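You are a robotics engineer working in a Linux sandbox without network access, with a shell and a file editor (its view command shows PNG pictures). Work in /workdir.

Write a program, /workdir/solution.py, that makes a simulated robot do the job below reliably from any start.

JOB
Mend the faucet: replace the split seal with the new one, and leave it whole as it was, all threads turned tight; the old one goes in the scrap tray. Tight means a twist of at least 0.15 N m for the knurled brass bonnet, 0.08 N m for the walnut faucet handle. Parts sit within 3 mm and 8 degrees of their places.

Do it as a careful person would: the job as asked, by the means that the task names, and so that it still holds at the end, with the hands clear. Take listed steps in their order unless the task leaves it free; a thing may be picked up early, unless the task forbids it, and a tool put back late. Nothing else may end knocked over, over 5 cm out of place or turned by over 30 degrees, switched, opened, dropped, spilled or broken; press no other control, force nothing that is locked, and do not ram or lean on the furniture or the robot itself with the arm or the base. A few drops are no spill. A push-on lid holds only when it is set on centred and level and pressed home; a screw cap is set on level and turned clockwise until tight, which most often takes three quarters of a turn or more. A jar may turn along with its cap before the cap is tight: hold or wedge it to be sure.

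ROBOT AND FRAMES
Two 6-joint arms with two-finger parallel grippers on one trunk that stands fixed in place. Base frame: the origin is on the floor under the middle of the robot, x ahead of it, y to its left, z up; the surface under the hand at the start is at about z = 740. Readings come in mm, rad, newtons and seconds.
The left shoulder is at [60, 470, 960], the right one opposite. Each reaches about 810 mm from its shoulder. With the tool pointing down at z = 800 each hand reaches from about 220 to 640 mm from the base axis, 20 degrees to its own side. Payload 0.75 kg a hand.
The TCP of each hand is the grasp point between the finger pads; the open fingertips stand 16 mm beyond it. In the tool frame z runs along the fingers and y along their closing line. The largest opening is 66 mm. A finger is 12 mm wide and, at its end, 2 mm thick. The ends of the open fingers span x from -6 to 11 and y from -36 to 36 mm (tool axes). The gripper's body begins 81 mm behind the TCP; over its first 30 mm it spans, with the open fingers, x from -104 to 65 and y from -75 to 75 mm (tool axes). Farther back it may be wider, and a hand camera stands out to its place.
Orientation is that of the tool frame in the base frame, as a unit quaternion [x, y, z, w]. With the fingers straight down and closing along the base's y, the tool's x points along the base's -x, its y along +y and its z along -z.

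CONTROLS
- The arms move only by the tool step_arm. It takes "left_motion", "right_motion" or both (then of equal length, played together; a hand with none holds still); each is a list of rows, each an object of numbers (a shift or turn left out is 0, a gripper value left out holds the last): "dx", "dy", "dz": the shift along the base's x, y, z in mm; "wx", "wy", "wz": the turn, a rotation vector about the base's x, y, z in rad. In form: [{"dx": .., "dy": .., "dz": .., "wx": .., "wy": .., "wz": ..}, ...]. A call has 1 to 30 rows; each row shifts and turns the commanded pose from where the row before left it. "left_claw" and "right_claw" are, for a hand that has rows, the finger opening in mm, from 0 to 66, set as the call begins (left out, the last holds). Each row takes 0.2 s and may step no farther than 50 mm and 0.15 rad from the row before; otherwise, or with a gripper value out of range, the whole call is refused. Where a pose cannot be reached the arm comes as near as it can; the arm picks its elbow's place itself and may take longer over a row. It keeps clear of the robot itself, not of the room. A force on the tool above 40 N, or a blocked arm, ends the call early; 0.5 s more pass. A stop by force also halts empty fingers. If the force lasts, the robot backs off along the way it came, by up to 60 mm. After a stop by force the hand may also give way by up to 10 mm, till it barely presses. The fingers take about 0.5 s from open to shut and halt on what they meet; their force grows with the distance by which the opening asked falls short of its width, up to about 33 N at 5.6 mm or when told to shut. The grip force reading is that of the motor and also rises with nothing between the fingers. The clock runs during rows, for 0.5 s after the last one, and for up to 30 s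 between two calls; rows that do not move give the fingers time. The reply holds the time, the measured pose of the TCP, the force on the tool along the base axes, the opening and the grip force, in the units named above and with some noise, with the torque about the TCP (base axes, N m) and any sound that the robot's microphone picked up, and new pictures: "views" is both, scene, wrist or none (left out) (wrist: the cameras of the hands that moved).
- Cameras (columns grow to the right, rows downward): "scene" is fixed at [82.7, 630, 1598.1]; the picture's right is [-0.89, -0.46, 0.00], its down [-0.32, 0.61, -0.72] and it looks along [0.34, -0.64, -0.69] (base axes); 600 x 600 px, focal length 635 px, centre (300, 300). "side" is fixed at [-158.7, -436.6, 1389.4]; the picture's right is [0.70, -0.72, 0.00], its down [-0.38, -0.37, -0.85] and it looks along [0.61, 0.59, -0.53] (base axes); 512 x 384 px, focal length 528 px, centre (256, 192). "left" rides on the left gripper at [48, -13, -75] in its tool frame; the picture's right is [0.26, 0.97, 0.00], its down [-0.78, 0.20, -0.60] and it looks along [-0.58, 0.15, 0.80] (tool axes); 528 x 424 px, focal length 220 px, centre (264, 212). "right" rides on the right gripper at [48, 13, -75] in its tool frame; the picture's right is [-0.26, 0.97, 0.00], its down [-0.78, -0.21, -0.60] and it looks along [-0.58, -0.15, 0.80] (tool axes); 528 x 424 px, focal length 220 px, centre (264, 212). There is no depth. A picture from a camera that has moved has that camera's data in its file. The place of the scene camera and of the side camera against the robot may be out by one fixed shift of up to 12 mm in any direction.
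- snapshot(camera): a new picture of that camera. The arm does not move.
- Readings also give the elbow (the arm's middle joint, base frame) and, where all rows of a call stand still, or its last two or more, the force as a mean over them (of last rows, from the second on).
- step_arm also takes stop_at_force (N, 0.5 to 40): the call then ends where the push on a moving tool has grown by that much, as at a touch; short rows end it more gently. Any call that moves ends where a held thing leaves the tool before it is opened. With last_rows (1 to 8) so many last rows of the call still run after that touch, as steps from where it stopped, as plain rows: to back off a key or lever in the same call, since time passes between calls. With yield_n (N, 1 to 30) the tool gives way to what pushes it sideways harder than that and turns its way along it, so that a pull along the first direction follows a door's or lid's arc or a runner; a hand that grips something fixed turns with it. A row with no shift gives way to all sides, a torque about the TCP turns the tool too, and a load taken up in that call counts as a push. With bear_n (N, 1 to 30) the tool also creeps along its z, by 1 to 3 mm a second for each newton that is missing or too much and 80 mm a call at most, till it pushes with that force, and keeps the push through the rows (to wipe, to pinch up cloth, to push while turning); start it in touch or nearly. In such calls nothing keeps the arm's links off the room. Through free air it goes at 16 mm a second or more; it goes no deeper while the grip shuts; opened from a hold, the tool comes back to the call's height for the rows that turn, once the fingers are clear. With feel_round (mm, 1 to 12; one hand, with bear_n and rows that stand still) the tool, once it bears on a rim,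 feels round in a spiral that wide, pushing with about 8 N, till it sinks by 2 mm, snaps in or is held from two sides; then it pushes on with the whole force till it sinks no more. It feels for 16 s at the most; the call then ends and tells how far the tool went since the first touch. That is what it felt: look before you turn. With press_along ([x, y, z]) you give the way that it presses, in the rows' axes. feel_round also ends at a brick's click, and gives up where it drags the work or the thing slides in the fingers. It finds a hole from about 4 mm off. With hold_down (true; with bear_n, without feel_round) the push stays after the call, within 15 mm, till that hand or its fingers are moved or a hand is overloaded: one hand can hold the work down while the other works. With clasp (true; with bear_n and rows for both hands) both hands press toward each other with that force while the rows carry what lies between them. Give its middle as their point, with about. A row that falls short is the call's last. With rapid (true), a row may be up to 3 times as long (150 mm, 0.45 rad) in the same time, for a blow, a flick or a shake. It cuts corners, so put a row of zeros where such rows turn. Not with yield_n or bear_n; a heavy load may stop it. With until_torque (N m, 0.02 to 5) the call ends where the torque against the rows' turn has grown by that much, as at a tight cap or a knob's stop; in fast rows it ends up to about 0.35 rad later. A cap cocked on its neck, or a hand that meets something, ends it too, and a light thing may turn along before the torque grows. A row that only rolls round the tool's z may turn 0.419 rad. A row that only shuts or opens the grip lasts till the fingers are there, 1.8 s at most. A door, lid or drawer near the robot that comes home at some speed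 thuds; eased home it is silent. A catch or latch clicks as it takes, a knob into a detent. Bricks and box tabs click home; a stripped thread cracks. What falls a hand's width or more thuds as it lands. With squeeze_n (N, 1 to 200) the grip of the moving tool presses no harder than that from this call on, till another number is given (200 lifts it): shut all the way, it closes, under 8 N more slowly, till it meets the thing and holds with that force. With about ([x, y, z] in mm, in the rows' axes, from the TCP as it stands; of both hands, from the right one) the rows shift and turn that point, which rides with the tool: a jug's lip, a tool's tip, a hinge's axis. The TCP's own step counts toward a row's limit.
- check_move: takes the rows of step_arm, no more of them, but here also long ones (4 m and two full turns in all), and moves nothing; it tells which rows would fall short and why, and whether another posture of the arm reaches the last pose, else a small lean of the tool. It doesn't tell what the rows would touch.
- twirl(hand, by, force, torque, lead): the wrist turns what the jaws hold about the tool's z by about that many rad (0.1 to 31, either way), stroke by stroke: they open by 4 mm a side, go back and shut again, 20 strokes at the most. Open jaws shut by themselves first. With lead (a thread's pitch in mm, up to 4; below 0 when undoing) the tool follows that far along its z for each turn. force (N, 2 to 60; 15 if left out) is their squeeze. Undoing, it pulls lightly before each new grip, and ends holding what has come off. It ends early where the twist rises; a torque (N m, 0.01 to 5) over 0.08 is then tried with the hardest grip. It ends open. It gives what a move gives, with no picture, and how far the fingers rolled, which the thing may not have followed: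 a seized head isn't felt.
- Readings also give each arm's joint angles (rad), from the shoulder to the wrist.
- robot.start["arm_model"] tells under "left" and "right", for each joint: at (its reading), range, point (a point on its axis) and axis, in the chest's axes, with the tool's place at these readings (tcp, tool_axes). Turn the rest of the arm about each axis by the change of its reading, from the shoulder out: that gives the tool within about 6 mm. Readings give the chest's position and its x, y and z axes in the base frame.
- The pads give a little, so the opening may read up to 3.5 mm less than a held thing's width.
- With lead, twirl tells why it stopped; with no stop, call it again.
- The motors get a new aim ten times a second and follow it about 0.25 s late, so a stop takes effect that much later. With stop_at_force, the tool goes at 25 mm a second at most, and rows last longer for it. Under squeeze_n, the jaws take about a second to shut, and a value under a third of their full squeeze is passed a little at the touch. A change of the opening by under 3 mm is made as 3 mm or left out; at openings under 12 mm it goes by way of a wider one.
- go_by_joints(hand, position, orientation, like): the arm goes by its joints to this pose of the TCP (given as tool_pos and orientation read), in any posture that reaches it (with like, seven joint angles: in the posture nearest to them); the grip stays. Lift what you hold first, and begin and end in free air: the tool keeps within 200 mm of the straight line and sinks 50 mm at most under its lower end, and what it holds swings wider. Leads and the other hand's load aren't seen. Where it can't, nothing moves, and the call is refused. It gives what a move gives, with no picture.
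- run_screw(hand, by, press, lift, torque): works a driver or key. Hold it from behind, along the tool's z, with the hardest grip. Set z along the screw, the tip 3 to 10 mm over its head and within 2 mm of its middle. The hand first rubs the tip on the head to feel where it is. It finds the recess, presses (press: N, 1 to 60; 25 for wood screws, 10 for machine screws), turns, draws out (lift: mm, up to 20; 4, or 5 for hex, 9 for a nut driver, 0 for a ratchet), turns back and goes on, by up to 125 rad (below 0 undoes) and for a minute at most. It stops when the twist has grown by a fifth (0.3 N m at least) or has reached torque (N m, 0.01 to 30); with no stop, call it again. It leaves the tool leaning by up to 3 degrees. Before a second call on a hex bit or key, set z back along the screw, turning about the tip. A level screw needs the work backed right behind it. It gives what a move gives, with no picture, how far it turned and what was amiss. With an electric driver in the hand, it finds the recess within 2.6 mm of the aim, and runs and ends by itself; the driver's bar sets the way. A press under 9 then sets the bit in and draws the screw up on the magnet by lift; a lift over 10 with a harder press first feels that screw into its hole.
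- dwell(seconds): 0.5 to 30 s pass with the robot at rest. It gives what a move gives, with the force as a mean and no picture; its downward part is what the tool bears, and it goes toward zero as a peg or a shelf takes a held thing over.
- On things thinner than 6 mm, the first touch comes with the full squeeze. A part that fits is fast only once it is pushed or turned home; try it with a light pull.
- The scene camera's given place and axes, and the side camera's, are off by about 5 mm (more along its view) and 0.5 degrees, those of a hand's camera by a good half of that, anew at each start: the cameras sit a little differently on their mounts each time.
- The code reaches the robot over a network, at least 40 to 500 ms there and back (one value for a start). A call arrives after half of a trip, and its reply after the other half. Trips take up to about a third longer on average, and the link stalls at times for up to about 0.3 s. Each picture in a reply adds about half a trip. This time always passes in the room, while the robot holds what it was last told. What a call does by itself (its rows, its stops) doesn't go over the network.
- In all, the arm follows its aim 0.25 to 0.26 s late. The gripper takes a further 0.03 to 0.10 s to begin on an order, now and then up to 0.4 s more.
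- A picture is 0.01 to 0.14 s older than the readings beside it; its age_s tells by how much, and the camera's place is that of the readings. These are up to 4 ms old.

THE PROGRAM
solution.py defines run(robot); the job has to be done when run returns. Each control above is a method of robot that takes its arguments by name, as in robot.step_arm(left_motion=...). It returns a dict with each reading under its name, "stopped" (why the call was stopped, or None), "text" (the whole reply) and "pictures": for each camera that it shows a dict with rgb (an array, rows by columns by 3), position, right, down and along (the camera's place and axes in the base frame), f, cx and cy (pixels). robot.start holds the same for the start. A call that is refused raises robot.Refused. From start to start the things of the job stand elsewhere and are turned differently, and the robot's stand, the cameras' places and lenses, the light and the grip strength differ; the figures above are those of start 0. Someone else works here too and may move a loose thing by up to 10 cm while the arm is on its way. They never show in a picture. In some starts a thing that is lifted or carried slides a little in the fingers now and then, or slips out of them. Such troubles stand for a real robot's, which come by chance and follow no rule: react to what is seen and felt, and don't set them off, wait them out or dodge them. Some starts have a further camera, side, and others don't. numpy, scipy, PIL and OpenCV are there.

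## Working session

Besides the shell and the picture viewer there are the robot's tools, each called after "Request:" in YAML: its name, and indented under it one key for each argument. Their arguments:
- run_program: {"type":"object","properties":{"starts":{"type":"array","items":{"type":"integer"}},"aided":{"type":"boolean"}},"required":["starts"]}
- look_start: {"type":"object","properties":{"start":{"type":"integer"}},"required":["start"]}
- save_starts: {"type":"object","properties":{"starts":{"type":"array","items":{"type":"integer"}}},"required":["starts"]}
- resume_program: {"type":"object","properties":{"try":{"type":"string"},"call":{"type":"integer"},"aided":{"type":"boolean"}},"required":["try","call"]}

Start 0 reads:
time_s: 0.0
left_tool_pos: [259.0, 130.0, 1099.7]
left_orientation: [0.001, 1.0, 0.006, -0.003]
left_ft_force: [0.0, 0.0, -0.5]
left_wrist_torque: [0.02, 0.01, -0.03]
left_width: 65.9
left_grasp_force: 0.1
left_joint angles: [1.042, 0.141, 0.0, 1.258, 0.0, 1.756, 1.038]
left_elbow: [110.9, 383.1, 1248.8]
right_tool_pos: [268.5, -105.0, 1099.0]
right_orientation: [-0.003, 1.0, -0.007, -0.004]
right_ft_force: [0.3, -0.3, -0.7]
right_wrist_torque: [-0.03, 0.07, 0.0]
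right_width: 65.9
right_grasp_force: 0.0
right_joint angles: [1.051, 0.244, 0.0, 1.119, 0.002, 1.796, 1.045]
right_elbow: [125.0, -357.1, 1236.9]
chest position: [-0.0, -0.1, 960.0]
chest axes: [[1.0, 0.0, 0.0], [0.0, 1.0, 0.0], [0.0, 0.0, 1.0]]
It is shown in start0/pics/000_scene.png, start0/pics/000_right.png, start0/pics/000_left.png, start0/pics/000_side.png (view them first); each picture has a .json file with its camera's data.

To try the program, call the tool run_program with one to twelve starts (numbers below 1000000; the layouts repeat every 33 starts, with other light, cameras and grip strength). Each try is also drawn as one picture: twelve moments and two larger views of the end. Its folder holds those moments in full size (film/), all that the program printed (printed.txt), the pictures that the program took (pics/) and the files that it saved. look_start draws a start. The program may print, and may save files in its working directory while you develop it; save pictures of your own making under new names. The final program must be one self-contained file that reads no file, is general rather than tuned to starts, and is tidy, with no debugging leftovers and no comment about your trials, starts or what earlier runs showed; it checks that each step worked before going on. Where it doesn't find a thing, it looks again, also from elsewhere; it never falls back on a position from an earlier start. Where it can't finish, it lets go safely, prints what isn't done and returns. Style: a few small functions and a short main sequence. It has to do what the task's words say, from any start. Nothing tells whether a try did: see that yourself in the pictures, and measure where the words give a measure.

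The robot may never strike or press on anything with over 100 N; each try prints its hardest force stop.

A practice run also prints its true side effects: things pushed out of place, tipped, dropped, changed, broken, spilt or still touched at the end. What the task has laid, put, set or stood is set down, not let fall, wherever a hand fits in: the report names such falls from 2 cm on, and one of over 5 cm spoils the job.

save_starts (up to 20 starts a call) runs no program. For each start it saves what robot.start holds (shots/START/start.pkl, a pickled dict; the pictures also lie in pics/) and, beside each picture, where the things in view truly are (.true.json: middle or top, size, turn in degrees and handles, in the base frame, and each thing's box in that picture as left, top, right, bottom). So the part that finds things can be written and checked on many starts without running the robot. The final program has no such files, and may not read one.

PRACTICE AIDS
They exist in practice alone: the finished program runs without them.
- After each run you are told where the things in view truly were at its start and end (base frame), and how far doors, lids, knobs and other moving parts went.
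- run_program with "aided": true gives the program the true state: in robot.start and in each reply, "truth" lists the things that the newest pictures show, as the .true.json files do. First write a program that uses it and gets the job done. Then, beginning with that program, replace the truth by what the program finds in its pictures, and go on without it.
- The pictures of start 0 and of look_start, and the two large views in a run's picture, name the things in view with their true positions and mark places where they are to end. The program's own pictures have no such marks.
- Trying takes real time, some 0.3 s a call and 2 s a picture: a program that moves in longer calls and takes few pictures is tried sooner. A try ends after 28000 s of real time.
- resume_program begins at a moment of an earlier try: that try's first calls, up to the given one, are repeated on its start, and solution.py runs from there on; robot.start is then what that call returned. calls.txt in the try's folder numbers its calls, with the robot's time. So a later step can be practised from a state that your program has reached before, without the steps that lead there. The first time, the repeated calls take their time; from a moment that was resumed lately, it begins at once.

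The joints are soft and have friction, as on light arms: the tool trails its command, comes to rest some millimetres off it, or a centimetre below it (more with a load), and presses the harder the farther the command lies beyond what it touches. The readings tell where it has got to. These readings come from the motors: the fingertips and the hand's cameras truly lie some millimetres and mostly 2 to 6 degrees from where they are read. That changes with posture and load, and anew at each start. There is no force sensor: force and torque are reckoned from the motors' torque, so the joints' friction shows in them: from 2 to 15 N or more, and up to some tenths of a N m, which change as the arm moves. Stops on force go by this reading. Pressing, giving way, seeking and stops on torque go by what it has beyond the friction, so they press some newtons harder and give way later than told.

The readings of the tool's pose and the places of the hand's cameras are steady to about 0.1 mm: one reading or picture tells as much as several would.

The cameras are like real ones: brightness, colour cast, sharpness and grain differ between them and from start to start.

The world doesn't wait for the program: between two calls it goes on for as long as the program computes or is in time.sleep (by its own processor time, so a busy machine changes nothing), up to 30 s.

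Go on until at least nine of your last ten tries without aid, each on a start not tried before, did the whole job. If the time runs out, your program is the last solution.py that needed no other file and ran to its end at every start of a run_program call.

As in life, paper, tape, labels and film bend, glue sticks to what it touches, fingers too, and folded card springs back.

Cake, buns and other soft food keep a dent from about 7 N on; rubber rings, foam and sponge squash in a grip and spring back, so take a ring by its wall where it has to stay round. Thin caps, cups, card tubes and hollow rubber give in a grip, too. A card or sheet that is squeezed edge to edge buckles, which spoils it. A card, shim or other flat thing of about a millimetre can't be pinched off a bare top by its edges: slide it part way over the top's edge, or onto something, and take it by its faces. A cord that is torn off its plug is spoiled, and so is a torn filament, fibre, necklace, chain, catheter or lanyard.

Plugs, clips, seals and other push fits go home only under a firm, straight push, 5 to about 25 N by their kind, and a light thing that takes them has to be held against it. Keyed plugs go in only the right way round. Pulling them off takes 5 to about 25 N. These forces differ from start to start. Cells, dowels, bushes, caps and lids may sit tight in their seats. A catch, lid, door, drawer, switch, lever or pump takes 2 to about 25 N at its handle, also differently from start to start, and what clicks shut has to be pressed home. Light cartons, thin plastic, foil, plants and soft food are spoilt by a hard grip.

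```bash
cd /workdir; ls -laR . | head -50; cat start0/pics/*.json; nproc; free -g; python3 -c "import cv2, scipy, numpy; print(cv2.__version__, scipy.__version__, numpy.__version__)"; pip list 2>/dev/null
```

```text
.:
total 16
drwxr-xr-x  4 agent agent 4096 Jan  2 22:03 .
drwxr-xr-x 22 root  root  4096 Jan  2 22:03 ..
drwxr-xr-x  2 agent agent 4096 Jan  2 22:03 pics
drwxr-xr-x  3 agent agent 4096 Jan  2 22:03 start0

./pics:
total 8
drwxr-xr-x 2 agent agent 4096 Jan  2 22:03 .
drwxr-xr-x 4 agent agent 4096 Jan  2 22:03 ..

./start0:
total 12
drwxr-xr-x 3 agent agent 4096 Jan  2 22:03 .
drwxr-xr-x 4 agent agent 4096 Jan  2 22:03 ..
drwxr-xr-x 2 agent agent 4096 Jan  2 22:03 pics

./start0/pics:
total 1428
drwxr-xr-x 2 agent agent   4096 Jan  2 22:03 .
drwxr-xr-x 3 agent agent   4096 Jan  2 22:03 ..
-rw-r--r-- 1 agent agent    193 Jan  1  1970 000_left.json
-rw-r--r-- 1 agent agent 318573 Jan  1  1970 000_left.png
-rw-r--r-- 1 agent agent    197 Jan  1  1970 000_right.json
-rw-r--r-- 1 agent agent 300081 Jan  1  1970 000_right.png
-rw-r--r-- 1 agent agent    195 Jan  1  1970 000_scene.json
-rw-r--r-- 1 agent agent 505097 Jan  1  1970 000_scene.png
-rw-r--r-- 1 agent agent    195 Jan  1  1970 000_side.json
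-rw-r--r-- 1 agent agent 306790 Jan  1  1970 000_side.png
{"position": [210.8, 116.3, 1173.8], "right": [-0.2529, 0.9673, 0.014], "down": [0.7811, 0.1956, 0.593], "along": [0.5709, 0.161, -0.8051], "f": 220.4, "cx": 264.0, "cy": 212.0, "age_s": 0.032}{"position": [221.1, -90.6, 1174.1], "right": [0.2528, 0.9674, -0.0165], "down": [0.7822, -0.1942, 0.592], "along": [0.5695, -0.1626, -0.8057], "f": 220.4, "cx": 264.0, "cy": 212.0, "age_s": 0.046}{"position": [82.7, 630.0, 1598.1], "right": [-0.8864, -0.463, 0.0], "down": [-0.3189, 0.6106, -0.7249], "along": [0.3356, -0.6425, -0.6888], "f": 635.2, "cx": 300.0, "cy": 300.0, "age_s": 0.043}{"position": [-158.7, -436.6, 1389.4], "right": [0.6987, -0.7154, 0.0], "down": [-0.3792, -0.3703, -0.848], "along": [0.6066, 0.5925, -0.53], "f": 527.5, "cx": 256.0, "cy": 192.0, "age_s": 0.015}2
               total        used        free      shared  buff/cache   available
Mem:               3           0           3           0           0           3
Swap:              0           0           0
4.12.0 1.16.1 2.3.5
```

View /workdir/start0/pics/000_scene.png

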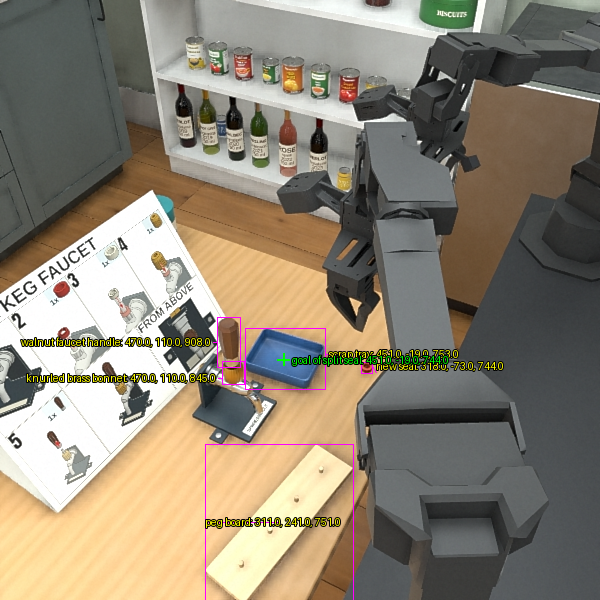

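View /workdir/start0/pics/000_right.png

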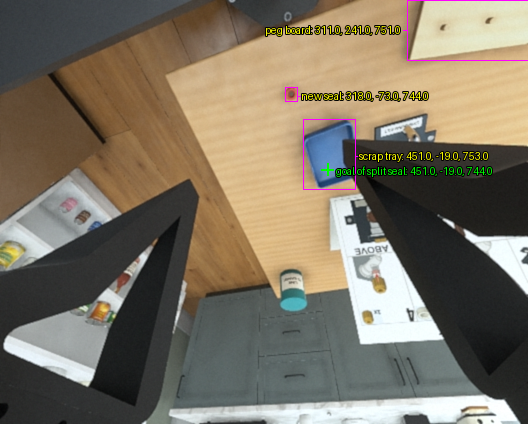

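View /workdir/start0/pics/000_left.png

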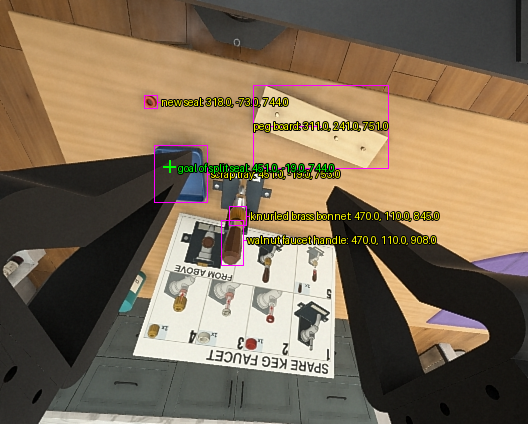

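View /workdir/start0/pics/000_side.png

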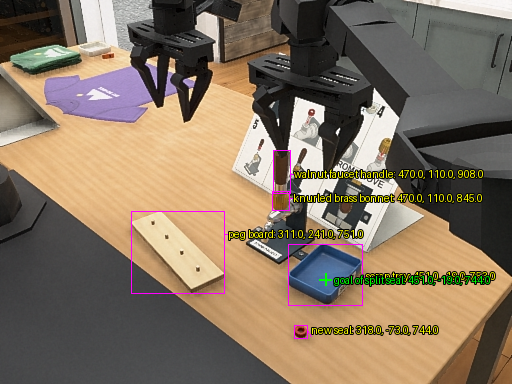

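Request:
save_starts:
  starts: [0,1,2,3,4,5,6,7,8,9,10,11,12,13,14,15,16,17,18,19]

```text
shots/0: start.pkl, pics/000_scene.true.json, pics/000_right.true.json, pics/000_left.true.json, pics/000_side.true.json
shots/1: start.pkl, pics/000_scene.true.json, pics/000_right.true.json, pics/000_left.true.json, pics/000_side.true.json
shots/2: start.pkl, pics/000_scene.true.json, pics/000_right.true.json, pics/000_left.true.json, pics/000_side.true.json
shots/3: start.pkl, pics/000_scene.true.json, pics/000_right.true.json, pics/000_left.true.json, pics/000_side.true.json
shots/4: start.pkl, pics/000_scene.true.json, pics/000_right.true.json, pics/000_left.true.json, pics/000_side.true.json
shots/5: start.pkl, pics/000_scene.true.json, pics/000_right.true.json, pics/000_left.true.json, pics/000_side.true.json
shots/6: start.pkl, pics/000_scene.true.json, pics/000_right.true.json, pics/000_left.true.json, pics/000_side.true.json
shots/7: start.pkl, pics/000_scene.true.json, pics/000_right.true.json, pics/000_left.true.json, pics/000_side.true.json
shots/8: start.pkl, pics/000_scene.true.json, pics/000_right.true.json, pics/000_left.true.json, pics/000_side.true.json
shots/9: start.pkl, pics/000_scene.true.json, pics/000_right.true.json, pics/000_left.true.json, pics/000_side.true.json
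shots/10: start.pkl, pics/000_scene.true.json, pics/000_right.true.json, pics/000_left.true.json, pics/000_side.true.json
shots/11: start.pkl, pics/000_scene.true.json, pics/000_right.true.json, pics/000_left.true.json, pics/000_side.true.json
shots/12: start.pkl, pics/000_scene.true.json, pics/000_right.true.json, pics/000_left.true.json, pics/000_side.true.json
shots/13: start.pkl, pics/000_scene.true.json, pics/000_right.true.json, pics/000_left.true.json, pics/000_side.true.json
shots/14: start.pkl, pics/000_scene.true.json, pics/000_right.true.json, pics/000_left.true.json, pics/000_side.true.json
shots/15: start.pkl, pics/000_scene.true.json, pics/000_right.true.json, pics/000_left.true.json, pics/000_side.true.json
shots/16: start.pkl, pics/000_scene.true.json, pics/000_right.true.json, pics/000_left.true.json, pics/000_side.true.json
shots/17: start.pkl, pics/000_scene.true.json, pics/000_right.true.json, pics/000_left.true.json, pics/000_side.true.json
shots/18: start.pkl, pics/000_scene.true.json, pics/000_right.true.json, pics/000_left.true.json, pics/000_side.true.json
shots/19: start.pkl, pics/000_scene.true.json, pics/000_right.true.json, pics/000_left.true.json, pics/000_side.true.json
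```

Request:
save_starts:
  starts: [20,21,22,23,24,25,26,27,28,29,30,31,32]

```text
shots/20: start.pkl, pics/000_scene.true.json, pics/000_right.true.json, pics/000_left.true.json, pics/000_side.true.json
shots/21: start.pkl, pics/000_scene.true.json, pics/000_right.true.json, pics/000_left.true.json, pics/000_side.true.json
shots/22: start.pkl, pics/000_scene.true.json, pics/000_right.true.json, pics/000_left.true.json, pics/000_side.true.json
shots/23: start.pkl, pics/000_scene.true.json, pics/000_right.true.json, pics/000_left.true.json, pics/000_side.true.json
shots/24: start.pkl, pics/000_scene.true.json, pics/000_right.true.json, pics/000_left.true.json, pics/000_side.true.json
shots/25: start.pkl, pics/000_scene.true.json, pics/000_right.true.json, pics/000_left.true.json, pics/000_side.true.json
shots/26: start.pkl, pics/000_scene.true.json, pics/000_right.true.json, pics/000_left.true.json, pics/000_side.true.json
shots/27: start.pkl, pics/000_scene.true.json, pics/000_right.true.json, pics/000_left.true.json, pics/000_side.true.json
shots/28: start.pkl, pics/000_scene.true.json, pics/000_right.true.json, pics/000_left.true.json, pics/000_side.true.json
shots/29: start.pkl, pics/000_scene.true.json, pics/000_right.true.json, pics/000_left.true.json, pics/000_side.true.json
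shots/30: start.pkl, pics/000_scene.true.json, pics/000_right.true.json, pics/000_left.true.json, pics/000_side.true.json
shots/31: start.pkl, pics/000_scene.true.json, pics/000_right.true.json, pics/000_left.true.json, pics/000_side.true.json
shots/32: start.pkl, pics/000_scene.true.json, pics/000_right.true.json, pics/000_left.true.json, pics/000_side.true.json
```

```bash
cd /workdir; ls shots shots/0 shots/0/pics; cat shots/0/pics/000_scene.true.json; echo; python3 -c "
import pickle
s=pickle.load(open('shots/0/start.pkl','rb'))
for k,v in s.items():
    if k=='pictures':
        for c,p in v.items(): print(c,{a:(b if a!='rgb' else b.shape) for a,b in p.items()})
    else: print(k,':',v)
"
```

```text
shots:
0
1
10
11
12
13
14
15
16
17
18
19
2
20
21
22
23
24
25
26
27
28
29
3
30
31
32
4
5
6
7
8
9

shots/0:
pics
start.pkl

shots/0/pics:
000_left.json
000_left.png
000_left.true.json
000_right.json
000_right.png
000_right.true.json
000_scene.json
000_scene.png
000_scene.true.json
000_side.json
000_side.png
000_side.true.json
{"time_s": 0.0, "things": [{"name": "new seal", "centre": [318.0, -73.0, 744.0], "size": [20.0, 20.0, 9.0], "yaw": 6.0, "tilt": 0, "foot_top_z": [740.0, 749.0], "box": [361, 362, 372, 373]}, {"name": "knurled brass bonnet", "centre": [470.0, 110.0, 845.0], "size": [32.0, 32.0, 31.0], "yaw": -90.0, "tilt": 0, "foot_top_z": [830.0, 861.0], "box": [222, 361, 244, 384]}, {"name": "walnut faucet handle", "centre": [470.0, 110.0, 908.0], "size": [31.0, 31.0, 84.0], "yaw": -90.0, "tilt": 0, "foot_top_z": [866.0, 950.0], "box": [217, 317, 240, 367]}, {"name": "scrap", "top": [451.0, -19.0, 744.0], "size": [114.0, 84.0], "yaw": 6.0}, {"name": "peg board", "centre": [311.0, 241.0, 751.0], "size": [250.0, 70.0, 22.0], "yaw": -100.0, "tilt": 0, "foot_top_z": [740.0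, 762.0], "box": [205, 444, 353, 600]}, {"name": "scrap tray", "centre": [451.0, -19.0, 753.0], "size": [120.0, 90.0, 26.0], "yaw": 6.0, "tilt": 0, "foot_top_z": [740.0, 766.0], "box": [245, 328, 325, 389]}]}
stopped : None
text : time_s: 0.0
left_tool_pos: [259.0, 130.0, 1099.7]
left_orientation: [0.001, 1.0, 0.006, -0.003]
left_ft_force: [0.0, 0.0, -0.5]
left_wrist_torque: [0.02, 0.01, -0.03]
left_width: 65.9
left_grasp_force: 0.1
left_joint angles: [1.042, 0.141, 0.0, 1.258, 0.0, 1.756, 1.038]
left_elbow: [110.9, 383.1, 1248.8]
right_tool_pos: [268.5, -105.0, 1099.0]
right_orientation: [-0.003, 1.0, -0.007, -0.004]
right_ft_force: [0.3, -0.3, -0.7]
right_wrist_torque: [-0.03, 0.07, 0.0]
right_width: 65.9
right_grasp_force: 0.0
right_joint angles: [1.051, 0.244, 0.0, 1.119, 0.002, 1.796, 1.045]
right_elbow: [125.0, -357.1, 1236.9]
chest position: [-0.0, -0.1, 960.0]
chest axes: [[1.0, 0.0, 0.0], [0.0, 1.0, 0.0], [0.0, 0.0, 1.0]]
time_s : 0.0
left_tool_pos : [259.0, 130.0, 1099.7]
left_orientation : [0.001, 1.0, 0.006, -0.003]
left_ft_force : [0.0, 0.0, -0.5]
left_wrist_torque : [0.02, 0.01, -0.03]
left_width : 65.9
left_grasp_force : 0.1
left_joint angles : [1.042, 0.141, 0.0, 1.258, 0.0, 1.756, 1.038]
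left_elbow : [110.9, 383.1, 1248.8]
right_tool_pos : [268.5, -105.0, 1099.0]
right_orientation : [-0.003, 1.0, -0.007, -0.004]
right_ft_force : [0.3, -0.3, -0.7]
right_wrist_torque : [-0.03, 0.07, 0.0]
right_width : 65.9
right_grasp_force : 0.0
right_joint angles : [1.051, 0.244, 0.0, 1.119, 0.002, 1.796, 1.045]
right_elbow : [125.0, -357.1, 1236.9]
chest position : [-0.0, -0.1, 960.0]
chest axes : [[1.0, 0.0, 0.0], [0.0, 1.0, 0.0], [0.0, 0.0, 1.0]]
scene {'position': array([  82.7,  630. , 1598.1]), 'right': array([-0.8864, -0.463 ,  0.    ]), 'down': array([-0.3189,  0.6106, -0.7249]), 'along': array([ 0.3356, -0.6425, -0.6888]), 'f': 635.2, 'cx': 300.0, 'cy': 300.0, 'age_s': 0.043, 'rgb': (600, 600, 3)}
right {'position': array([ 221.1,  -90.6, 1174.1]), 'right': array([ 0.2528,  0.9674, -0.0165]), 'down': array([ 0.7822, -0.1942,  0.592 ]), 'along': array([ 0.5695, -0.1626, -0.8057]), 'f': 220.4, 'cx': 264.0, 'cy': 212.0, 'age_s': 0.046, 'rgb': (424, 528, 3)}
left {'position': array([ 210.8,  116.3, 1173.8]), 'right': array([-0.2529,  0.9673,  0.014 ]), 'down': array([0.7811, 0.1956, 0.593 ]), 'along': array([ 0.5709,  0.161 , -0.8051]), 'f': 220.4, 'cx': 264.0, 'cy': 212.0, 'age_s': 0.032, 'rgb': (424, 528, 3)}
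side {'position': array([-158.7, -436.6, 1389.4]), 'right': array([ 0.6987, -0.7154,  0.    ]), 'down': array([-0.3792, -0.3703, -0.848 ]), 'along': array([ 0.6066,  0.5925, -0.53  ]), 'f': 527.5, 'cx': 256.0, 'cy': 192.0, 'age_s': 0.015, 'rgb': (384, 512, 3)}
arm_model : {'left': {'at': [1.04161, 0.14172, 0.00017, 1.25908, 0.00017, 1.7558, 1.03865], 'range': [[-3.05433, 3.05433], [-1.81514, 1.22173], [0.0, 0.0], [0.03491, 3.10669], [-3.05433, 3.05433], [-1.8326, 2.19911], [-3.05433, 3.05433]], 'point': [[60.0, 470.0, -48.1], [60.0, 470.0, 0.0], [60.0, 470.0, 0.0], [111.2, 382.5, 288.6], [210.7, 212.4, 322.4], [260.4, 127.3, 339.3], [259.6, 128.7, 234.6]], 'axis': [[0.0, 0.0, -1.0], [0.8632, 0.5049, 0.0], [0.0, 0.0, 0.0], [0.8632, 0.5049, 0.0], [-0.4976, 0.8507, -0.1692], [0.8632, 0.5048, -0.0001], [0.0077, -0.0128, 0.9999]], 'slides': [False, False, False, False, False, False, False], 'tcp': [259.0, 129.9, 139.6], 'tool_axes': [[-1.0, 0.0021, 0.0069], [0.0022, 0.9999, 0.0128], [-0.0069, 0.0128, -0.9999]]}, 'right': {'at': [1.05121, 0.24347, 0.0, 1.11945, 0.00105, 1.79542, 1.04615], 'range': [[-3.05433, 3.05433], [-1.81514, 1.22173], [0.0, 0.0], [0.03491, 3.10669], [-3.05433, 3.05433], [-1.8326, 2.19911], [-3.05433, 3.05433]], 'point': [[60.0, -470.0, -48.0], [60.0, -470.0, 0.0], [60.0, -470.0, 0.0], [124.6, -357.0, 276.8], [221.8, -187.2, 318.0], [270.4, -102.2, 338.7], [269.4, -103.7, 233.9]], 'axis': [[0.0, 0.0, 1.0], [-0.868, 0.4965, 0.0], [0.0, 0.0, 0.0], [-0.868, 0.4965, 0.0], [0.4858, 0.8494, 0.2063], [-0.8682, 0.4963, 0.001], [-0.0092, -0.0142, -0.9999]], 'slides': [False, False, False, False, False, False, False], 'tcp': [268.6, -105.0, 139.0], 'tool_axes': [[-1.0, -0.0044, 0.0085], [-0.0045, 0.9999, -0.0141], [-0.0084, -0.0142, -0.9999]]}}
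```

```bash
cd /workdir; python3 -c "
import json,pickle,glob
for i in range(33):
    th={}
    for f in glob.glob(f'shots/{i}/pics/*.true.json'):
        for t in json.load(open(f))['things']: th[t['name']]=t
    s=pickle.load(open(f'shots/{i}/start.pkl','rb'))
    print(i, list(s['pictures']), s['left_tool_pos'], s['right_tool_pos'], s['chest position'], s['arm_model']['left']['point'][1], s['pictures']['scene']['position'])
    for n,t in th.items(): print('    ',n,t.get('centre',t.get('top')),t['size'],t['yaw'])
"
```

```text
0 ['scene', 'right', 'left', 'side'] [259.0, 130.0, 1099.7] [268.5, -105.0, 1099.0] [-0.0, -0.1, 960.0] [60.0, 470.0, 0.0] [  82.7  630.  1598.1]
     new seal [318.0, -73.0, 744.0] [20.0, 20.0, 9.0] 6.0
     knurled brass bonnet [470.0, 110.0, 845.0] [32.0, 32.0, 31.0] -90.0
     walnut faucet handle [470.0, 110.0, 908.0] [31.0, 31.0, 84.0] -90.0
     scrap [451.0, -19.0, 744.0] [114.0, 84.0] 6.0
     peg board [311.0, 241.0, 751.0] [250.0, 70.0, 22.0] -100.0
     scrap tray [451.0, -19.0, 753.0] [120.0, 90.0, 26.0] 6.0
1 ['scene', 'right', 'left', 'side'] [268.1, 108.5, 1099.1] [269.4, -103.5, 1131.7] [-0.0, -0.0, 959.9] [60.0, 470.0, 0.0] [ 193.9 -640.4 1426.3]
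     new seal [325.0, -98.0, 744.0] [20.0, 20.0, 9.0] -137.0
     knurled brass bonnet [420.0, 110.0, 845.0] [32.0, 32.0, 31.0] -90.0
     walnut faucet handle [420.0, 110.0, 908.0] [31.0, 31.0, 84.0] -90.0
     scrap [449.0, -129.0, 744.0] [114.0, 84.0] 75.0
     scrap tray [449.0, -129.0, 753.0] [120.0, 90.0, 26.0] 75.0
     peg board [336.0, 338.0, 751.0] [250.0, 70.0, 22.0] -56.0
2 ['scene', 'right', 'left', 'side'] [269.3, 104.9, 1132.5] [301.8, -184.1, 1100.2] [-0.2, -0.1, 960.2] [60.0, 470.0, 0.0] [ 832.9  356.6 1494.2]
     new seal [396.0, -78.0, 744.0] [20.0, 20.0, 9.0] -167.0
     knurled brass bonnet [370.0, 60.0, 845.0] [32.0, 32.0, 31.0] -90.0
     walnut faucet handle [370.0, 60.0, 908.0] [31.0, 31.0, 84.0] -90.0
     scrap [357.0, -187.0, 744.0] [114.0, 84.0] -20.0
     scrap tray [357.0, -187.0, 753.0] [120.0, 90.0, 26.0] -20.0
     peg board [318.0, 272.0, 751.0] [250.0, 70.0, 22.0] -57.0
     leaflet [589.0, 88.0, 873.0] [420.0, 193.0, 265.0] -93.0
3 ['scene', 'right', 'left', 'side'] [275.2, 87.0, 1099.2] [310.9, -167.6, 1098.9] [0.0, 0.1, 959.9] [60.0, 470.0, 0.0] [-132.5 -507.2 1514. ]
     new seal [279.0, -37.0, 744.0] [20.0, 20.0, 9.0] -103.0
     knurled brass bonnet [370.0, 60.0, 845.0] [32.0, 32.0, 31.0] -90.0
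     walnut faucet handle [370.0, 60.0, 908.0] [31.0, 31.0, 84.0] -90.0
     scrap [371.0, -173.0, 744.0] [114.0, 84.0] 35.0
     scrap tray [371.0, -173.0, 753.0] [120.0, 90.0, 26.0] 35.0
     leaflet [585.0, 152.0, 873.0] [420.0, 193.0, 265.0] -86.0
     peg board [328.0, 342.0, 751.0] [250.0, 70.0, 22.0] -110.0
4 ['scene', 'right', 'left', 'side'] [261.1, 124.5, 1099.2] [312.0, -165.3, 1099.3] [-0.1, -0.1, 960.0] [60.0, 470.0, 0.0] [ 201.4  707.  1396.2]
     new seal [357.0, -34.0, 744.0] [20.0, 20.0, 9.0] 86.0
     knurled brass bonnet [470.0, 60.0, 845.0] [32.0, 32.0, 31.0] -90.0
     walnut faucet handle [470.0, 60.0, 908.0] [31.0, 31.0, 84.0] -90.0
     scrap [526.0, -136.0, 744.0] [114.0, 84.0] -131.0
     peg board [414.0, 261.0, 751.0] [250.0, 70.0, 22.0] -62.0
     scrap tray [526.0, -136.0, 753.0] [120.0, 90.0, 26.0] -131.0
5 ['scene', 'right', 'left', 'side'] [270.2, 103.0, 1099.1] [259.3, -128.0, 1099.1] [-0.2, 0.1, 960.1] [60.0, 470.0, 0.0] [ 195.3 -466.1 1629.5]
     new seal [318.0, -31.0, 744.0] [20.0, 20.0, 9.0] -159.0
     knurled brass bonnet [470.0, 60.0, 845.0] [32.0, 32.0, 31.0] -90.0
     walnut faucet handle [470.0, 60.0, 908.0] [31.0, 31.0, 84.0] -90.0
     scrap [487.0, -87.0, 744.0] [114.0, 84.0] -75.0
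     scrap tray [487.0, -87.0, 753.0] [120.0, 90.0, 26.0] -75.0
     peg board [442.0, 291.0, 751.0] [250.0, 70.0, 22.0] -110.0
6 ['scene', 'right', 'left', 'side'] [268.1, 109.1, 1099.3] [267.6, -107.1, 1135.5] [-0.0, -0.1, 959.9] [60.0, 470.0, 0.0] [ 776.9 -289.5 1554.9]
     new seal [278.0, -106.0, 744.0] [20.0, 20.0, 9.0] -47.0
     knurled brass bonnet [370.0, 60.0, 845.0] [32.0, 32.0, 31.0] -90.0
     walnut faucet handle [370.0, 60.0, 908.0] [31.0, 31.0, 84.0] -90.0
     scrap [385.0, -91.0, 744.0] [114.0, 84.0] 134.0
     peg board [313.0, 290.0, 751.0] [250.0, 70.0, 22.0] -118.0
     scrap tray [385.0, -91.0, 753.0] [120.0, 90.0, 26.0] 134.0
7 ['scene', 'right', 'left', 'side'] [310.8, 169.3, 1099.6] [274.3, -89.1, 1099.0] [0.0, 0.1, 959.9] [60.0, 470.0, 0.0] [  71.6 -887.6 1626. ]
     new seal [520.0, 38.0, 744.0] [20.0, 20.0, 9.0] -139.0
     knurled brass bonnet [420.0, 110.0, 845.0] [32.0, 32.0, 31.0] -90.0
     walnut faucet handle [420.0, 110.0, 908.0] [31.0, 31.0, 84.0] -90.0
     scrap [422.0, -133.0, 744.0] [114.0, 84.0] -109.0
     scrap tray [422.0, -133.0, 753.0] [120.0, 90.0, 26.0] -109.0
     peg board [384.0, 353.0, 751.0] [250.0, 70.0, 22.0] -73.0
8 ['scene', 'right', 'left', 'side'] [300.1, 187.5, 1099.7] [284.2, -48.2, 1098.3] [-0.1, -0.0, 960.1] [60.0, 470.0, 0.0] [ 627.7  457.9 1618.9]
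     new seal [362.0, -53.0, 744.0] [20.0, 20.0, 9.0] -179.0
     knurled brass bonnet [470.0, 160.0, 845.0] [32.0, 32.0, 31.0] -90.0
     walnut faucet handle [470.0, 160.0, 908.0] [31.0, 31.0, 84.0] -90.0
     scrap [450.0, 18.0, 744.0] [114.0, 84.0] -176.0
     scrap tray [450.0, 18.0, 753.0] [120.0, 90.0, 26.0] -176.0
     peg board [300.0, 384.0, 751.0] [250.0, 70.0, 22.0] -91.0
9 ['scene', 'right', 'left', 'side'] [393.5, 346.3, 1099.6] [300.6, -470.1, 1157.2] [0.0, 0.0, 960.0] [60.0, 470.0, 0.0] [-113.1 -487.  1746.5]
     new seal [348.0, 183.0, 744.0] [20.0, 20.0, 9.0] -139.0
     knurled brass bonnet [470.0, 210.0, 845.0] [32.0, 32.0, 31.0] -90.0
     walnut faucet handle [470.0, 210.0, 908.0] [31.0, 31.0, 84.0] -90.0
     scrap [392.0, 63.0, 744.0] [114.0, 84.0] -96.0
     peg board [336.0, 393.0, 751.0] [250.0, 70.0, 22.0] -68.0
     leaflet [665.0, 293.0, 873.0] [420.0, 193.0, 265.0] -92.0
     scrap tray [392.0, 63.0, 753.0] [120.0, 90.0, 26.0] -96.0
10 ['scene', 'right', 'left', 'side'] [270.5, 102.2, 1099.4] [259.4, -127.2, 1099.6] [-0.1, 0.1, 960.1] [60.0, 470.0, 0.0] [  14.   779.  1936.3]
     new seal [223.0, -75.0, 744.0] [20.0, 20.0, 9.0] 153.0
     knurled brass bonnet [370.0, 60.0, 845.0] [32.0, 32.0, 31.0] -90.0
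     walnut faucet handle [370.0, 60.0, 908.0] [31.0, 31.0, 84.0] -90.0
     scrap [403.0, -183.0, 744.0] [114.0, 84.0] 106.0
     scrap tray [403.0, -183.0, 753.0] [120.0, 90.0, 26.0] 106.0
     peg board [318.0, 309.0, 751.0] [250.0, 70.0, 22.0] -116.0
11 ['scene', 'right', 'left', 'side'] [276.1, 84.5, 1124.3] [309.9, -168.8, 1098.9] [-0.1, -0.1, 959.8] [60.0, 470.0, 0.0] [ 763.7 -410.3 1572.3]
     new seal [326.0, -15.0, 744.0] [20.0, 20.0, 9.0] 55.0
     knurled brass bonnet [470.0, 60.0, 845.0] [32.0, 32.0, 31.0] -90.0
     walnut faucet handle [470.0, 60.0, 908.0] [31.0, 31.0, 84.0] -90.0
     scrap [465.0, -192.0, 744.0] [114.0, 84.0] -3.0
     scrap tray [465.0, -192.0, 753.0] [120.0, 90.0, 26.0] -3.0
     peg board [337.0, 201.0, 751.0] [250.0, 70.0, 22.0] -106.0
12 ['scene', 'right', 'left', 'side'] [272.7, 95.2, 1098.7] [260.5, -125.1, 1099.3] [0.0, 0.1, 960.0] [60.0, 470.0, 0.0] [ 402.5 -696.4 1479.3]
     new seal [443.0, -84.0, 744.0] [20.0, 20.0, 9.0] 145.0
     knurled brass bonnet [420.0, 10.0, 845.0] [32.0, 32.0, 31.0] -90.0
     walnut faucet handle [420.0, 10.0, 908.0] [31.0, 31.0, 84.0] -90.0
     scrap [414.0, -234.0, 744.0] [114.0, 84.0] -101.0
     peg board [335.0, 217.0, 751.0] [250.0, 70.0, 22.0] -66.0
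     scrap tray [414.0, -234.0, 753.0] [120.0, 90.0, 26.0] -101.0
     leaflet [612.0, 41.0, 873.0] [420.0, 193.0, 265.0] -91.0
13 ['scene', 'right', 'left', 'side'] [313.9, 162.8, 1099.2] [271.8, -99.3, 1098.9] [0.0, 0.1, 960.0] [60.0, 470.0, 0.0] [ 453.9 -394.4 1647.2]
     new seal [311.0, -34.0, 744.0] [20.0, 20.0, 9.0] -20.0
     knurled brass bonnet [420.0, 110.0, 845.0] [32.0, 32.0, 31.0] -90.0
     walnut faucet handle [420.0, 110.0, 908.0] [31.0, 31.0, 84.0] -90.0
     scrap [462.0, -85.0, 744.0] [114.0, 84.0] -101.0
     scrap tray [462.0, -85.0, 753.0] [120.0, 90.0, 26.0] -101.0
     peg board [423.0, 397.0, 751.0] [250.0, 70.0, 22.0] -72.0
14 ['scene', 'right', 'left', 'side'] [338.8, 245.3, 1099.9] [281.4, -62.7, 1098.5] [0.1, -0.1, 959.9] [60.0, 470.0, 0.0] [ 198.1 1131.  1606.8]
     new seal [531.0, 24.0, 744.0] [20.0, 20.0, 9.0] -28.0
     knurled brass bonnet [470.0, 160.0, 845.0] [32.0, 32.0, 31.0] -90.0
     walnut faucet handle [470.0, 160.0, 908.0] [31.0, 31.0, 84.0] -90.0
     scrap [372.0, -25.0, 744.0] [114.0, 84.0] 39.0
     scrap tray [372.0, -25.0, 753.0] [120.0, 90.0, 26.0] 39.0
     peg board [484.0, 403.0, 751.0] [250.0, 70.0, 22.0] -114.0
15 ['scene', 'right', 'left', 'side'] [273.9, 92.5, 1098.3] [271.8, -96.7, 1098.9] [-0.0, 0.1, 960.1] [60.0, 470.0, 0.0] [ 177.7 -589.9 1600.8]
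     new seal [352.0, -13.0, 744.0] [20.0, 20.0, 9.0] -139.0
     knurled brass bonnet [470.0, 60.0, 845.0] [32.0, 32.0, 31.0] -90.0
     walnut faucet handle [470.0, 60.0, 908.0] [31.0, 31.0, 84.0] -90.0
     scrap [351.0, -209.0, 744.0] [114.0, 84.0] 150.0
     scrap tray [351.0, -209.0, 753.0] [120.0, 90.0, 26.0] 150.0
     peg board [400.0, 313.0, 751.0] [250.0, 70.0, 22.0] -74.0
16 ['scene', 'right', 'left', 'side'] [300.1, 187.5, 1099.5] [282.1, -58.8, 1098.1] [-0.0, -0.0, 960.1] [60.0, 470.0, 0.0] [ 827.7  509.8 1428.7]
     new seal [458.0, 21.0, 744.0] [20.0, 20.0, 9.0] 120.0
     knurled brass bonnet [420.0, 110.0, 845.0] [32.0, 32.0, 31.0] -90.0
     walnut faucet handle [420.0, 110.0, 908.0] [31.0, 31.0, 84.0] -90.0
     scrap [394.0, -97.0, 744.0] [114.0, 84.0] -93.0
     scrap tray [394.0, -97.0, 753.0] [120.0, 90.0, 26.0] -93.0
     peg board [397.0, 339.0, 751.0] [250.0, 70.0, 22.0] -108.0
     leaflet [629.0, 138.0, 873.0] [420.0, 193.0, 265.0] -88.0
17 ['scene', 'right', 'left', 'side'] [261.2, 124.3, 1099.7] [264.7, -114.8, 1099.3] [-0.1, -0.1, 960.0] [60.0, 470.0, 0.0] [ 301.2  676.4 1507.3]
     new seal [443.0, -51.0, 744.0] [20.0, 20.0, 9.0] -25.0
     knurled brass bonnet [470.0, 60.0, 845.0] [32.0, 32.0, 31.0] -90.0
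     walnut faucet handle [470.0, 60.0, 908.0] [31.0, 31.0, 84.0] -90.0
     scrap [415.0, -187.0, 744.0] [114.0, 84.0] 42.0
     scrap tray [415.0, -187.0, 753.0] [120.0, 90.0, 26.0] 42.0
18 ['scene', 'right', 'left', 'side'] [300.9, 186.3, 1099.6] [268.3, -106.0, 1099.0] [-0.0, 0.0, 959.9] [60.0, 470.0, 0.0] [ 220.6 -481.5 1623.8]
     new seal [386.0, 137.0, 744.0] [20.0, 20.0, 9.0] -82.0
     knurled brass bonnet [470.0, 60.0, 845.0] [32.0, 32.0, 31.0] -90.0
     walnut faucet handle [470.0, 60.0, 908.0] [31.0, 31.0, 84.0] -90.0
     scrap [451.0, -124.0, 744.0] [114.0, 84.0] 140.0
     scrap tray [451.0, -124.0, 753.0] [120.0, 90.0, 26.0] 140.0
     peg board [444.0, 322.0, 751.0] [250.0, 70.0, 22.0] -60.0
19 ['scene', 'right', 'left', 'side'] [276.7, 82.1, 1125.1] [258.6, -128.7, 1099.7] [0.1, 0.0, 959.9] [60.0, 470.0, 0.0] [ 768.1  530.9 1516.5]
     new seal [332.0, -215.0, 744.0] [20.0, 20.0, 9.0] -148.0
     knurled brass bonnet [370.0, 60.0, 845.0] [32.0, 32.0, 31.0] -90.0
     walnut faucet handle [370.0, 60.0, 908.0] [31.0, 31.0, 84.0] -90.0
     scrap [408.0, -108.0, 744.0] [114.0, 84.0] -16.0
     scrap tray [408.0, -108.0, 753.0] [120.0, 90.0, 26.0] -16.0
20 ['scene', 'right', 'left', 'side'] [382.0, 310.4, 1100.1] [300.6, -470.7, 1156.7] [0.1, -0.1, 960.0] [60.0, 470.0, 0.0] [-141.5 -481.  1715.6]
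     new seal [345.0, 96.0, 744.0] [20.0, 20.0, 9.0] -2.0
     knurled brass bonnet [470.0, 210.0, 845.0] [32.0, 32.0, 31.0] -90.0
     walnut faucet handle [470.0, 210.0, 908.0] [31.0, 31.0, 84.0] -90.0
     scrap [381.0, -42.0, 744.0] [114.0, 84.0] -93.0
     peg board [374.0, 413.0, 751.0] [250.0, 70.0, 22.0] -61.0
     leaflet [671.0, 238.0, 873.0] [420.0, 193.0, 265.0] -100.0
21 ['scene', 'right', 'left', 'side'] [282.9, 56.8, 1098.5] [291.2, -201.4, 1132.1] [0.1, 0.1, 960.0] [60.0, 470.0, 0.0] [ 228.8 -686.4 1496. ]
     new seal [372.0, -111.0, 744.0] [20.0, 20.0, 9.0] 10.0
     knurled brass bonnet [420.0, 10.0, 845.0] [32.0, 32.0, 31.0] -90.0
     walnut faucet handle [420.0, 10.0, 908.0] [31.0, 31.0, 84.0] -90.0
     scrap [331.0, -226.0, 744.0] [114.0, 84.0] -148.0
     scrap tray [331.0, -226.0, 753.0] [120.0, 90.0, 26.0] -148.0
     peg board [341.0, 253.0, 751.0] [250.0, 70.0, 22.0] -104.0
22 ['scene', 'right', 'left', 'side'] [270.2, 102.2, 1099.2] [273.4, -93.3, 1131.6] [0.0, -0.0, 960.1] [60.0, 470.0, 0.0] [ 217.4  684.  1554.5]
     new seal [378.0, 11.0, 744.0] [20.0, 20.0, 9.0] 116.0
     knurled brass bonnet [470.0, 60.0, 845.0] [32.0, 32.0, 31.0] -90.0
     walnut faucet handle [470.0, 60.0, 908.0] [31.0, 31.0, 84.0] -90.0
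     scrap [470.0, -93.0, 744.0] [114.0, 84.0] 84.0
     peg board [295.0, 165.0, 751.0] [250.0, 70.0, 22.0] -95.0
     scrap tray [470.0, -93.0, 753.0] [120.0, 90.0, 26.0] 84.0
23 ['scene', 'right', 'left', 'side'] [269.3, 106.6, 1127.4] [275.0, -85.9, 1127.9] [-0.1, -0.0, 960.0] [60.0, 470.0, 0.0] [ 678.2  534.7 1537.6]
     new seal [457.0, -35.0, 744.0] [20.0, 20.0, 9.0] -60.0
     knurled brass bonnet [370.0, 60.0, 845.0] [32.0, 32.0, 31.0] -90.0
     walnut faucet handle [370.0, 60.0, 908.0] [31.0, 31.0, 84.0] -90.0
     scrap [353.0, -129.0, 744.0] [114.0, 84.0] -138.0
     scrap tray [353.0, -129.0, 753.0] [120.0, 90.0, 26.0] -138.0
24 ['scene', 'right', 'left', 'side'] [272.4, 96.6, 1133.1] [264.0, -116.7, 1098.9] [-0.2, 0.1, 960.1] [60.0, 470.0, 0.0] [ 193.9  515.1 1642.4]
     new seal [388.0, 3.0, 744.0] [20.0, 20.0, 9.0] 4.0
     knurled brass bonnet [470.0, 60.0, 845.0] [32.0, 32.0, 31.0] -90.0
     walnut faucet handle [470.0, 60.0, 908.0] [31.0, 31.0, 84.0] -90.0
     scrap [433.0, -97.0, 744.0] [114.0, 84.0] 88.0
     scrap tray [433.0, -97.0, 753.0] [120.0, 90.0, 26.0] 88.0
25 ['scene', 'right', 'left', 'side'] [267.1, 110.5, 1099.1] [266.3, -111.6, 1099.1] [0.0, 0.1, 959.9] [60.0, 470.0, 0.0] [ 138.6  559.1 1664.8]
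     new seal [286.0, 19.0, 744.0] [20.0, 20.0, 9.0] 35.0
     knurled brass bonnet [370.0, 60.0, 845.0] [32.0, 32.0, 31.0] -90.0
     walnut faucet handle [370.0, 60.0, 908.0] [31.0, 31.0, 84.0] -90.0
     scrap [395.0, -99.0, 744.0] [114.0, 84.0] -144.0
     scrap tray [395.0, -99.0, 753.0] [120.0, 90.0, 26.0] -144.0
     peg board [362.0, 288.0, 751.0] [250.0, 70.0, 22.0] -117.0
26 ['scene', 'right', 'left', 'side'] [276.4, 83.9, 1099.5] [268.1, -107.1, 1099.1] [0.2, 0.0, 960.1] [60.0, 470.0, 0.0] [ 251.5 -633.6 1488.8]
     new seal [389.0, -195.0, 744.0] [20.0, 20.0, 9.0] 108.0
     knurled brass bonnet [470.0, 60.0, 845.0] [32.0, 32.0, 31.0] -90.0
     walnut faucet handle [470.0, 60.0, 908.0] [31.0, 31.0, 84.0] -90.0
     scrap [391.0, -87.0, 744.0] [114.0, 84.0] 0.0
     scrap tray [391.0, -87.0, 753.0] [120.0, 90.0, 26.0] 0.0
     peg board [421.0, 293.0, 751.0] [250.0, 70.0, 22.0] -73.0
27 ['scene', 'right', 'left', 'side'] [270.6, 101.4, 1098.8] [268.6, -105.6, 1098.9] [0.1, 0.2, 960.2] [60.0, 470.0, 0.0] [  89.7 -492.2 1569.7]
     new seal [425.0, -24.0, 744.0] [20.0, 20.0, 9.0] 104.0
     knurled brass bonnet [470.0, 60.0, 845.0] [32.0, 32.0, 31.0] -90.0
     walnut faucet handle [470.0, 60.0, 908.0] [31.0, 31.0, 84.0] -90.0
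     scrap [519.0, -171.0, 744.0] [114.0, 84.0] -51.0
     peg board [369.0, 306.0, 751.0] [250.0, 70.0, 22.0] -68.0
     scrap tray [519.0, -171.0, 753.0] [120.0, 90.0, 26.0] -51.0
28 ['scene', 'right', 'left', 'side'] [292.7, 198.4, 1100.0] [271.1, -98.9, 1098.9] [-0.1, -0.1, 960.1] [60.0, 470.0, 0.0] [ 104.4  750.8 1516.5]
     new seal [324.0, -9.0, 744.0] [20.0, 20.0, 9.0] 81.0
     knurled brass bonnet [420.0, 110.0, 845.0] [32.0, 32.0, 31.0] -90.0
     walnut faucet handle [420.0, 110.0, 908.0] [31.0, 31.0, 84.0] -90.0
     scrap [425.0, -95.0, 744.0] [114.0, 84.0] 94.0
     scrap tray [425.0, -95.0, 753.0] [120.0, 90.0, 26.0] 94.0
     peg board [419.0, 381.0, 751.0] [250.0, 70.0, 22.0] -82.0
29 ['scene', 'right', 'left', 'side'] [266.8, 111.4, 1099.5] [267.9, -105.7, 1099.3] [0.0, 0.1, 959.9] [60.0, 470.0, 0.0] [ 364.  -823.9 1772. ]
     new seal [276.0, -20.0, 744.0] [20.0, 20.0, 9.0] 171.0
     knurled brass bonnet [370.0, 60.0, 845.0] [32.0, 32.0, 31.0] -90.0
     walnut faucet handle [370.0, 60.0, 908.0] [31.0, 31.0, 84.0] -90.0
     scrap [374.0, -106.0, 744.0] [114.0, 84.0] -89.0
     scrap tray [374.0, -106.0, 753.0] [120.0, 90.0, 26.0] -89.0
     peg board [375.0, 307.0, 751.0] [250.0, 70.0, 22.0] -88.0
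     leaflet [587.0, 51.0, 873.0] [420.0, 193.0, 265.0] -94.0
30 ['scene', 'right', 'left', 'side'] [269.3, 103.5, 1099.0] [305.9, -177.8, 1142.0] [0.0, 0.1, 959.9] [60.0, 470.0, 0.0] [ 228.2 -715.6 1422.1]
     new seal [294.0, -89.0, 744.0] [20.0, 20.0, 9.0] -156.0
     knurled brass bonnet [420.0, 10.0, 845.0] [32.0, 32.0, 31.0] -90.0
     walnut faucet handle [420.0, 10.0, 908.0] [31.0, 31.0, 84.0] -90.0
     scrap [420.0, -202.0, 744.0] [114.0, 84.0] 0.0
     peg board [326.0, 209.0, 751.0] [250.0, 70.0, 22.0] -119.0
     scrap tray [420.0, -202.0, 753.0] [120.0, 90.0, 26.0] 0.0
31 ['scene', 'right', 'left', 'side'] [273.2, 94.7, 1099.4] [309.5, -170.1, 1099.2] [0.0, -0.0, 959.8] [60.0, 470.0, 0.0] [ 130.6  612.6 1477.1]
     new seal [294.0, 95.0, 744.0] [20.0, 20.0, 9.0] 126.0
     knurled brass bonnet [370.0, 10.0, 845.0] [32.0, 32.0, 31.0] -90.0
     walnut faucet handle [370.0, 10.0, 908.0] [31.0, 31.0, 84.0] -90.0
     scrap [346.0, -156.0, 744.0] [114.0, 84.0] 147.0
     scrap tray [346.0, -156.0, 753.0] [120.0, 90.0, 26.0] 147.0
     leaflet [581.0, 38.0, 873.0] [420.0, 193.0, 265.0] -91.0
     peg board [359.0, 287.0, 751.0] [250.0, 70.0, 22.0] -102.0
32 ['scene', 'right', 'left', 'side'] [298.1, 190.9, 1099.5] [285.8, -38.8, 1098.2] [0.1, 0.1, 959.9] [60.0, 470.0, 0.0] [-267.  -332.1 1425.6]
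     new seal [334.0, -135.0, 744.0] [20.0, 20.0, 9.0] -165.0
     knurled brass bonnet [470.0, 160.0, 845.0] [32.0, 32.0, 31.0] -90.0
     walnut faucet handle [470.0, 160.0, 908.0] [31.0, 31.0, 84.0] -90.0
     scrap [320.0, 146.0, 744.0] [114.0, 84.0] -95.0
     scrap tray [320.0, 146.0, 753.0] [120.0, 90.0, 26.0] -95.0
     peg board [410.0, 442.0, 751.0] [250.0, 70.0, 22.0] -70.0
```

```bash
cd /workdir; mkdir -p v; python3 -c "
import cv2,numpy as np
for k in range(3):
    ims=[cv2.imread(f'shots/{i}/pics/000_scene.png') for i in range(k*12,min(33,k*12+12))]
    while len(ims)<12: ims.append(ims[0]*0)
    m=np.vstack([np.hstack(ims[r*4:r*4+4]) for r in range(3)])
    cv2.imwrite(f'v/m{k}.png',cv2.resize(m,None,fx=.8,fy=.8,interpolation=cv2.INTER_AREA))
"
```

```text
(no output)
```

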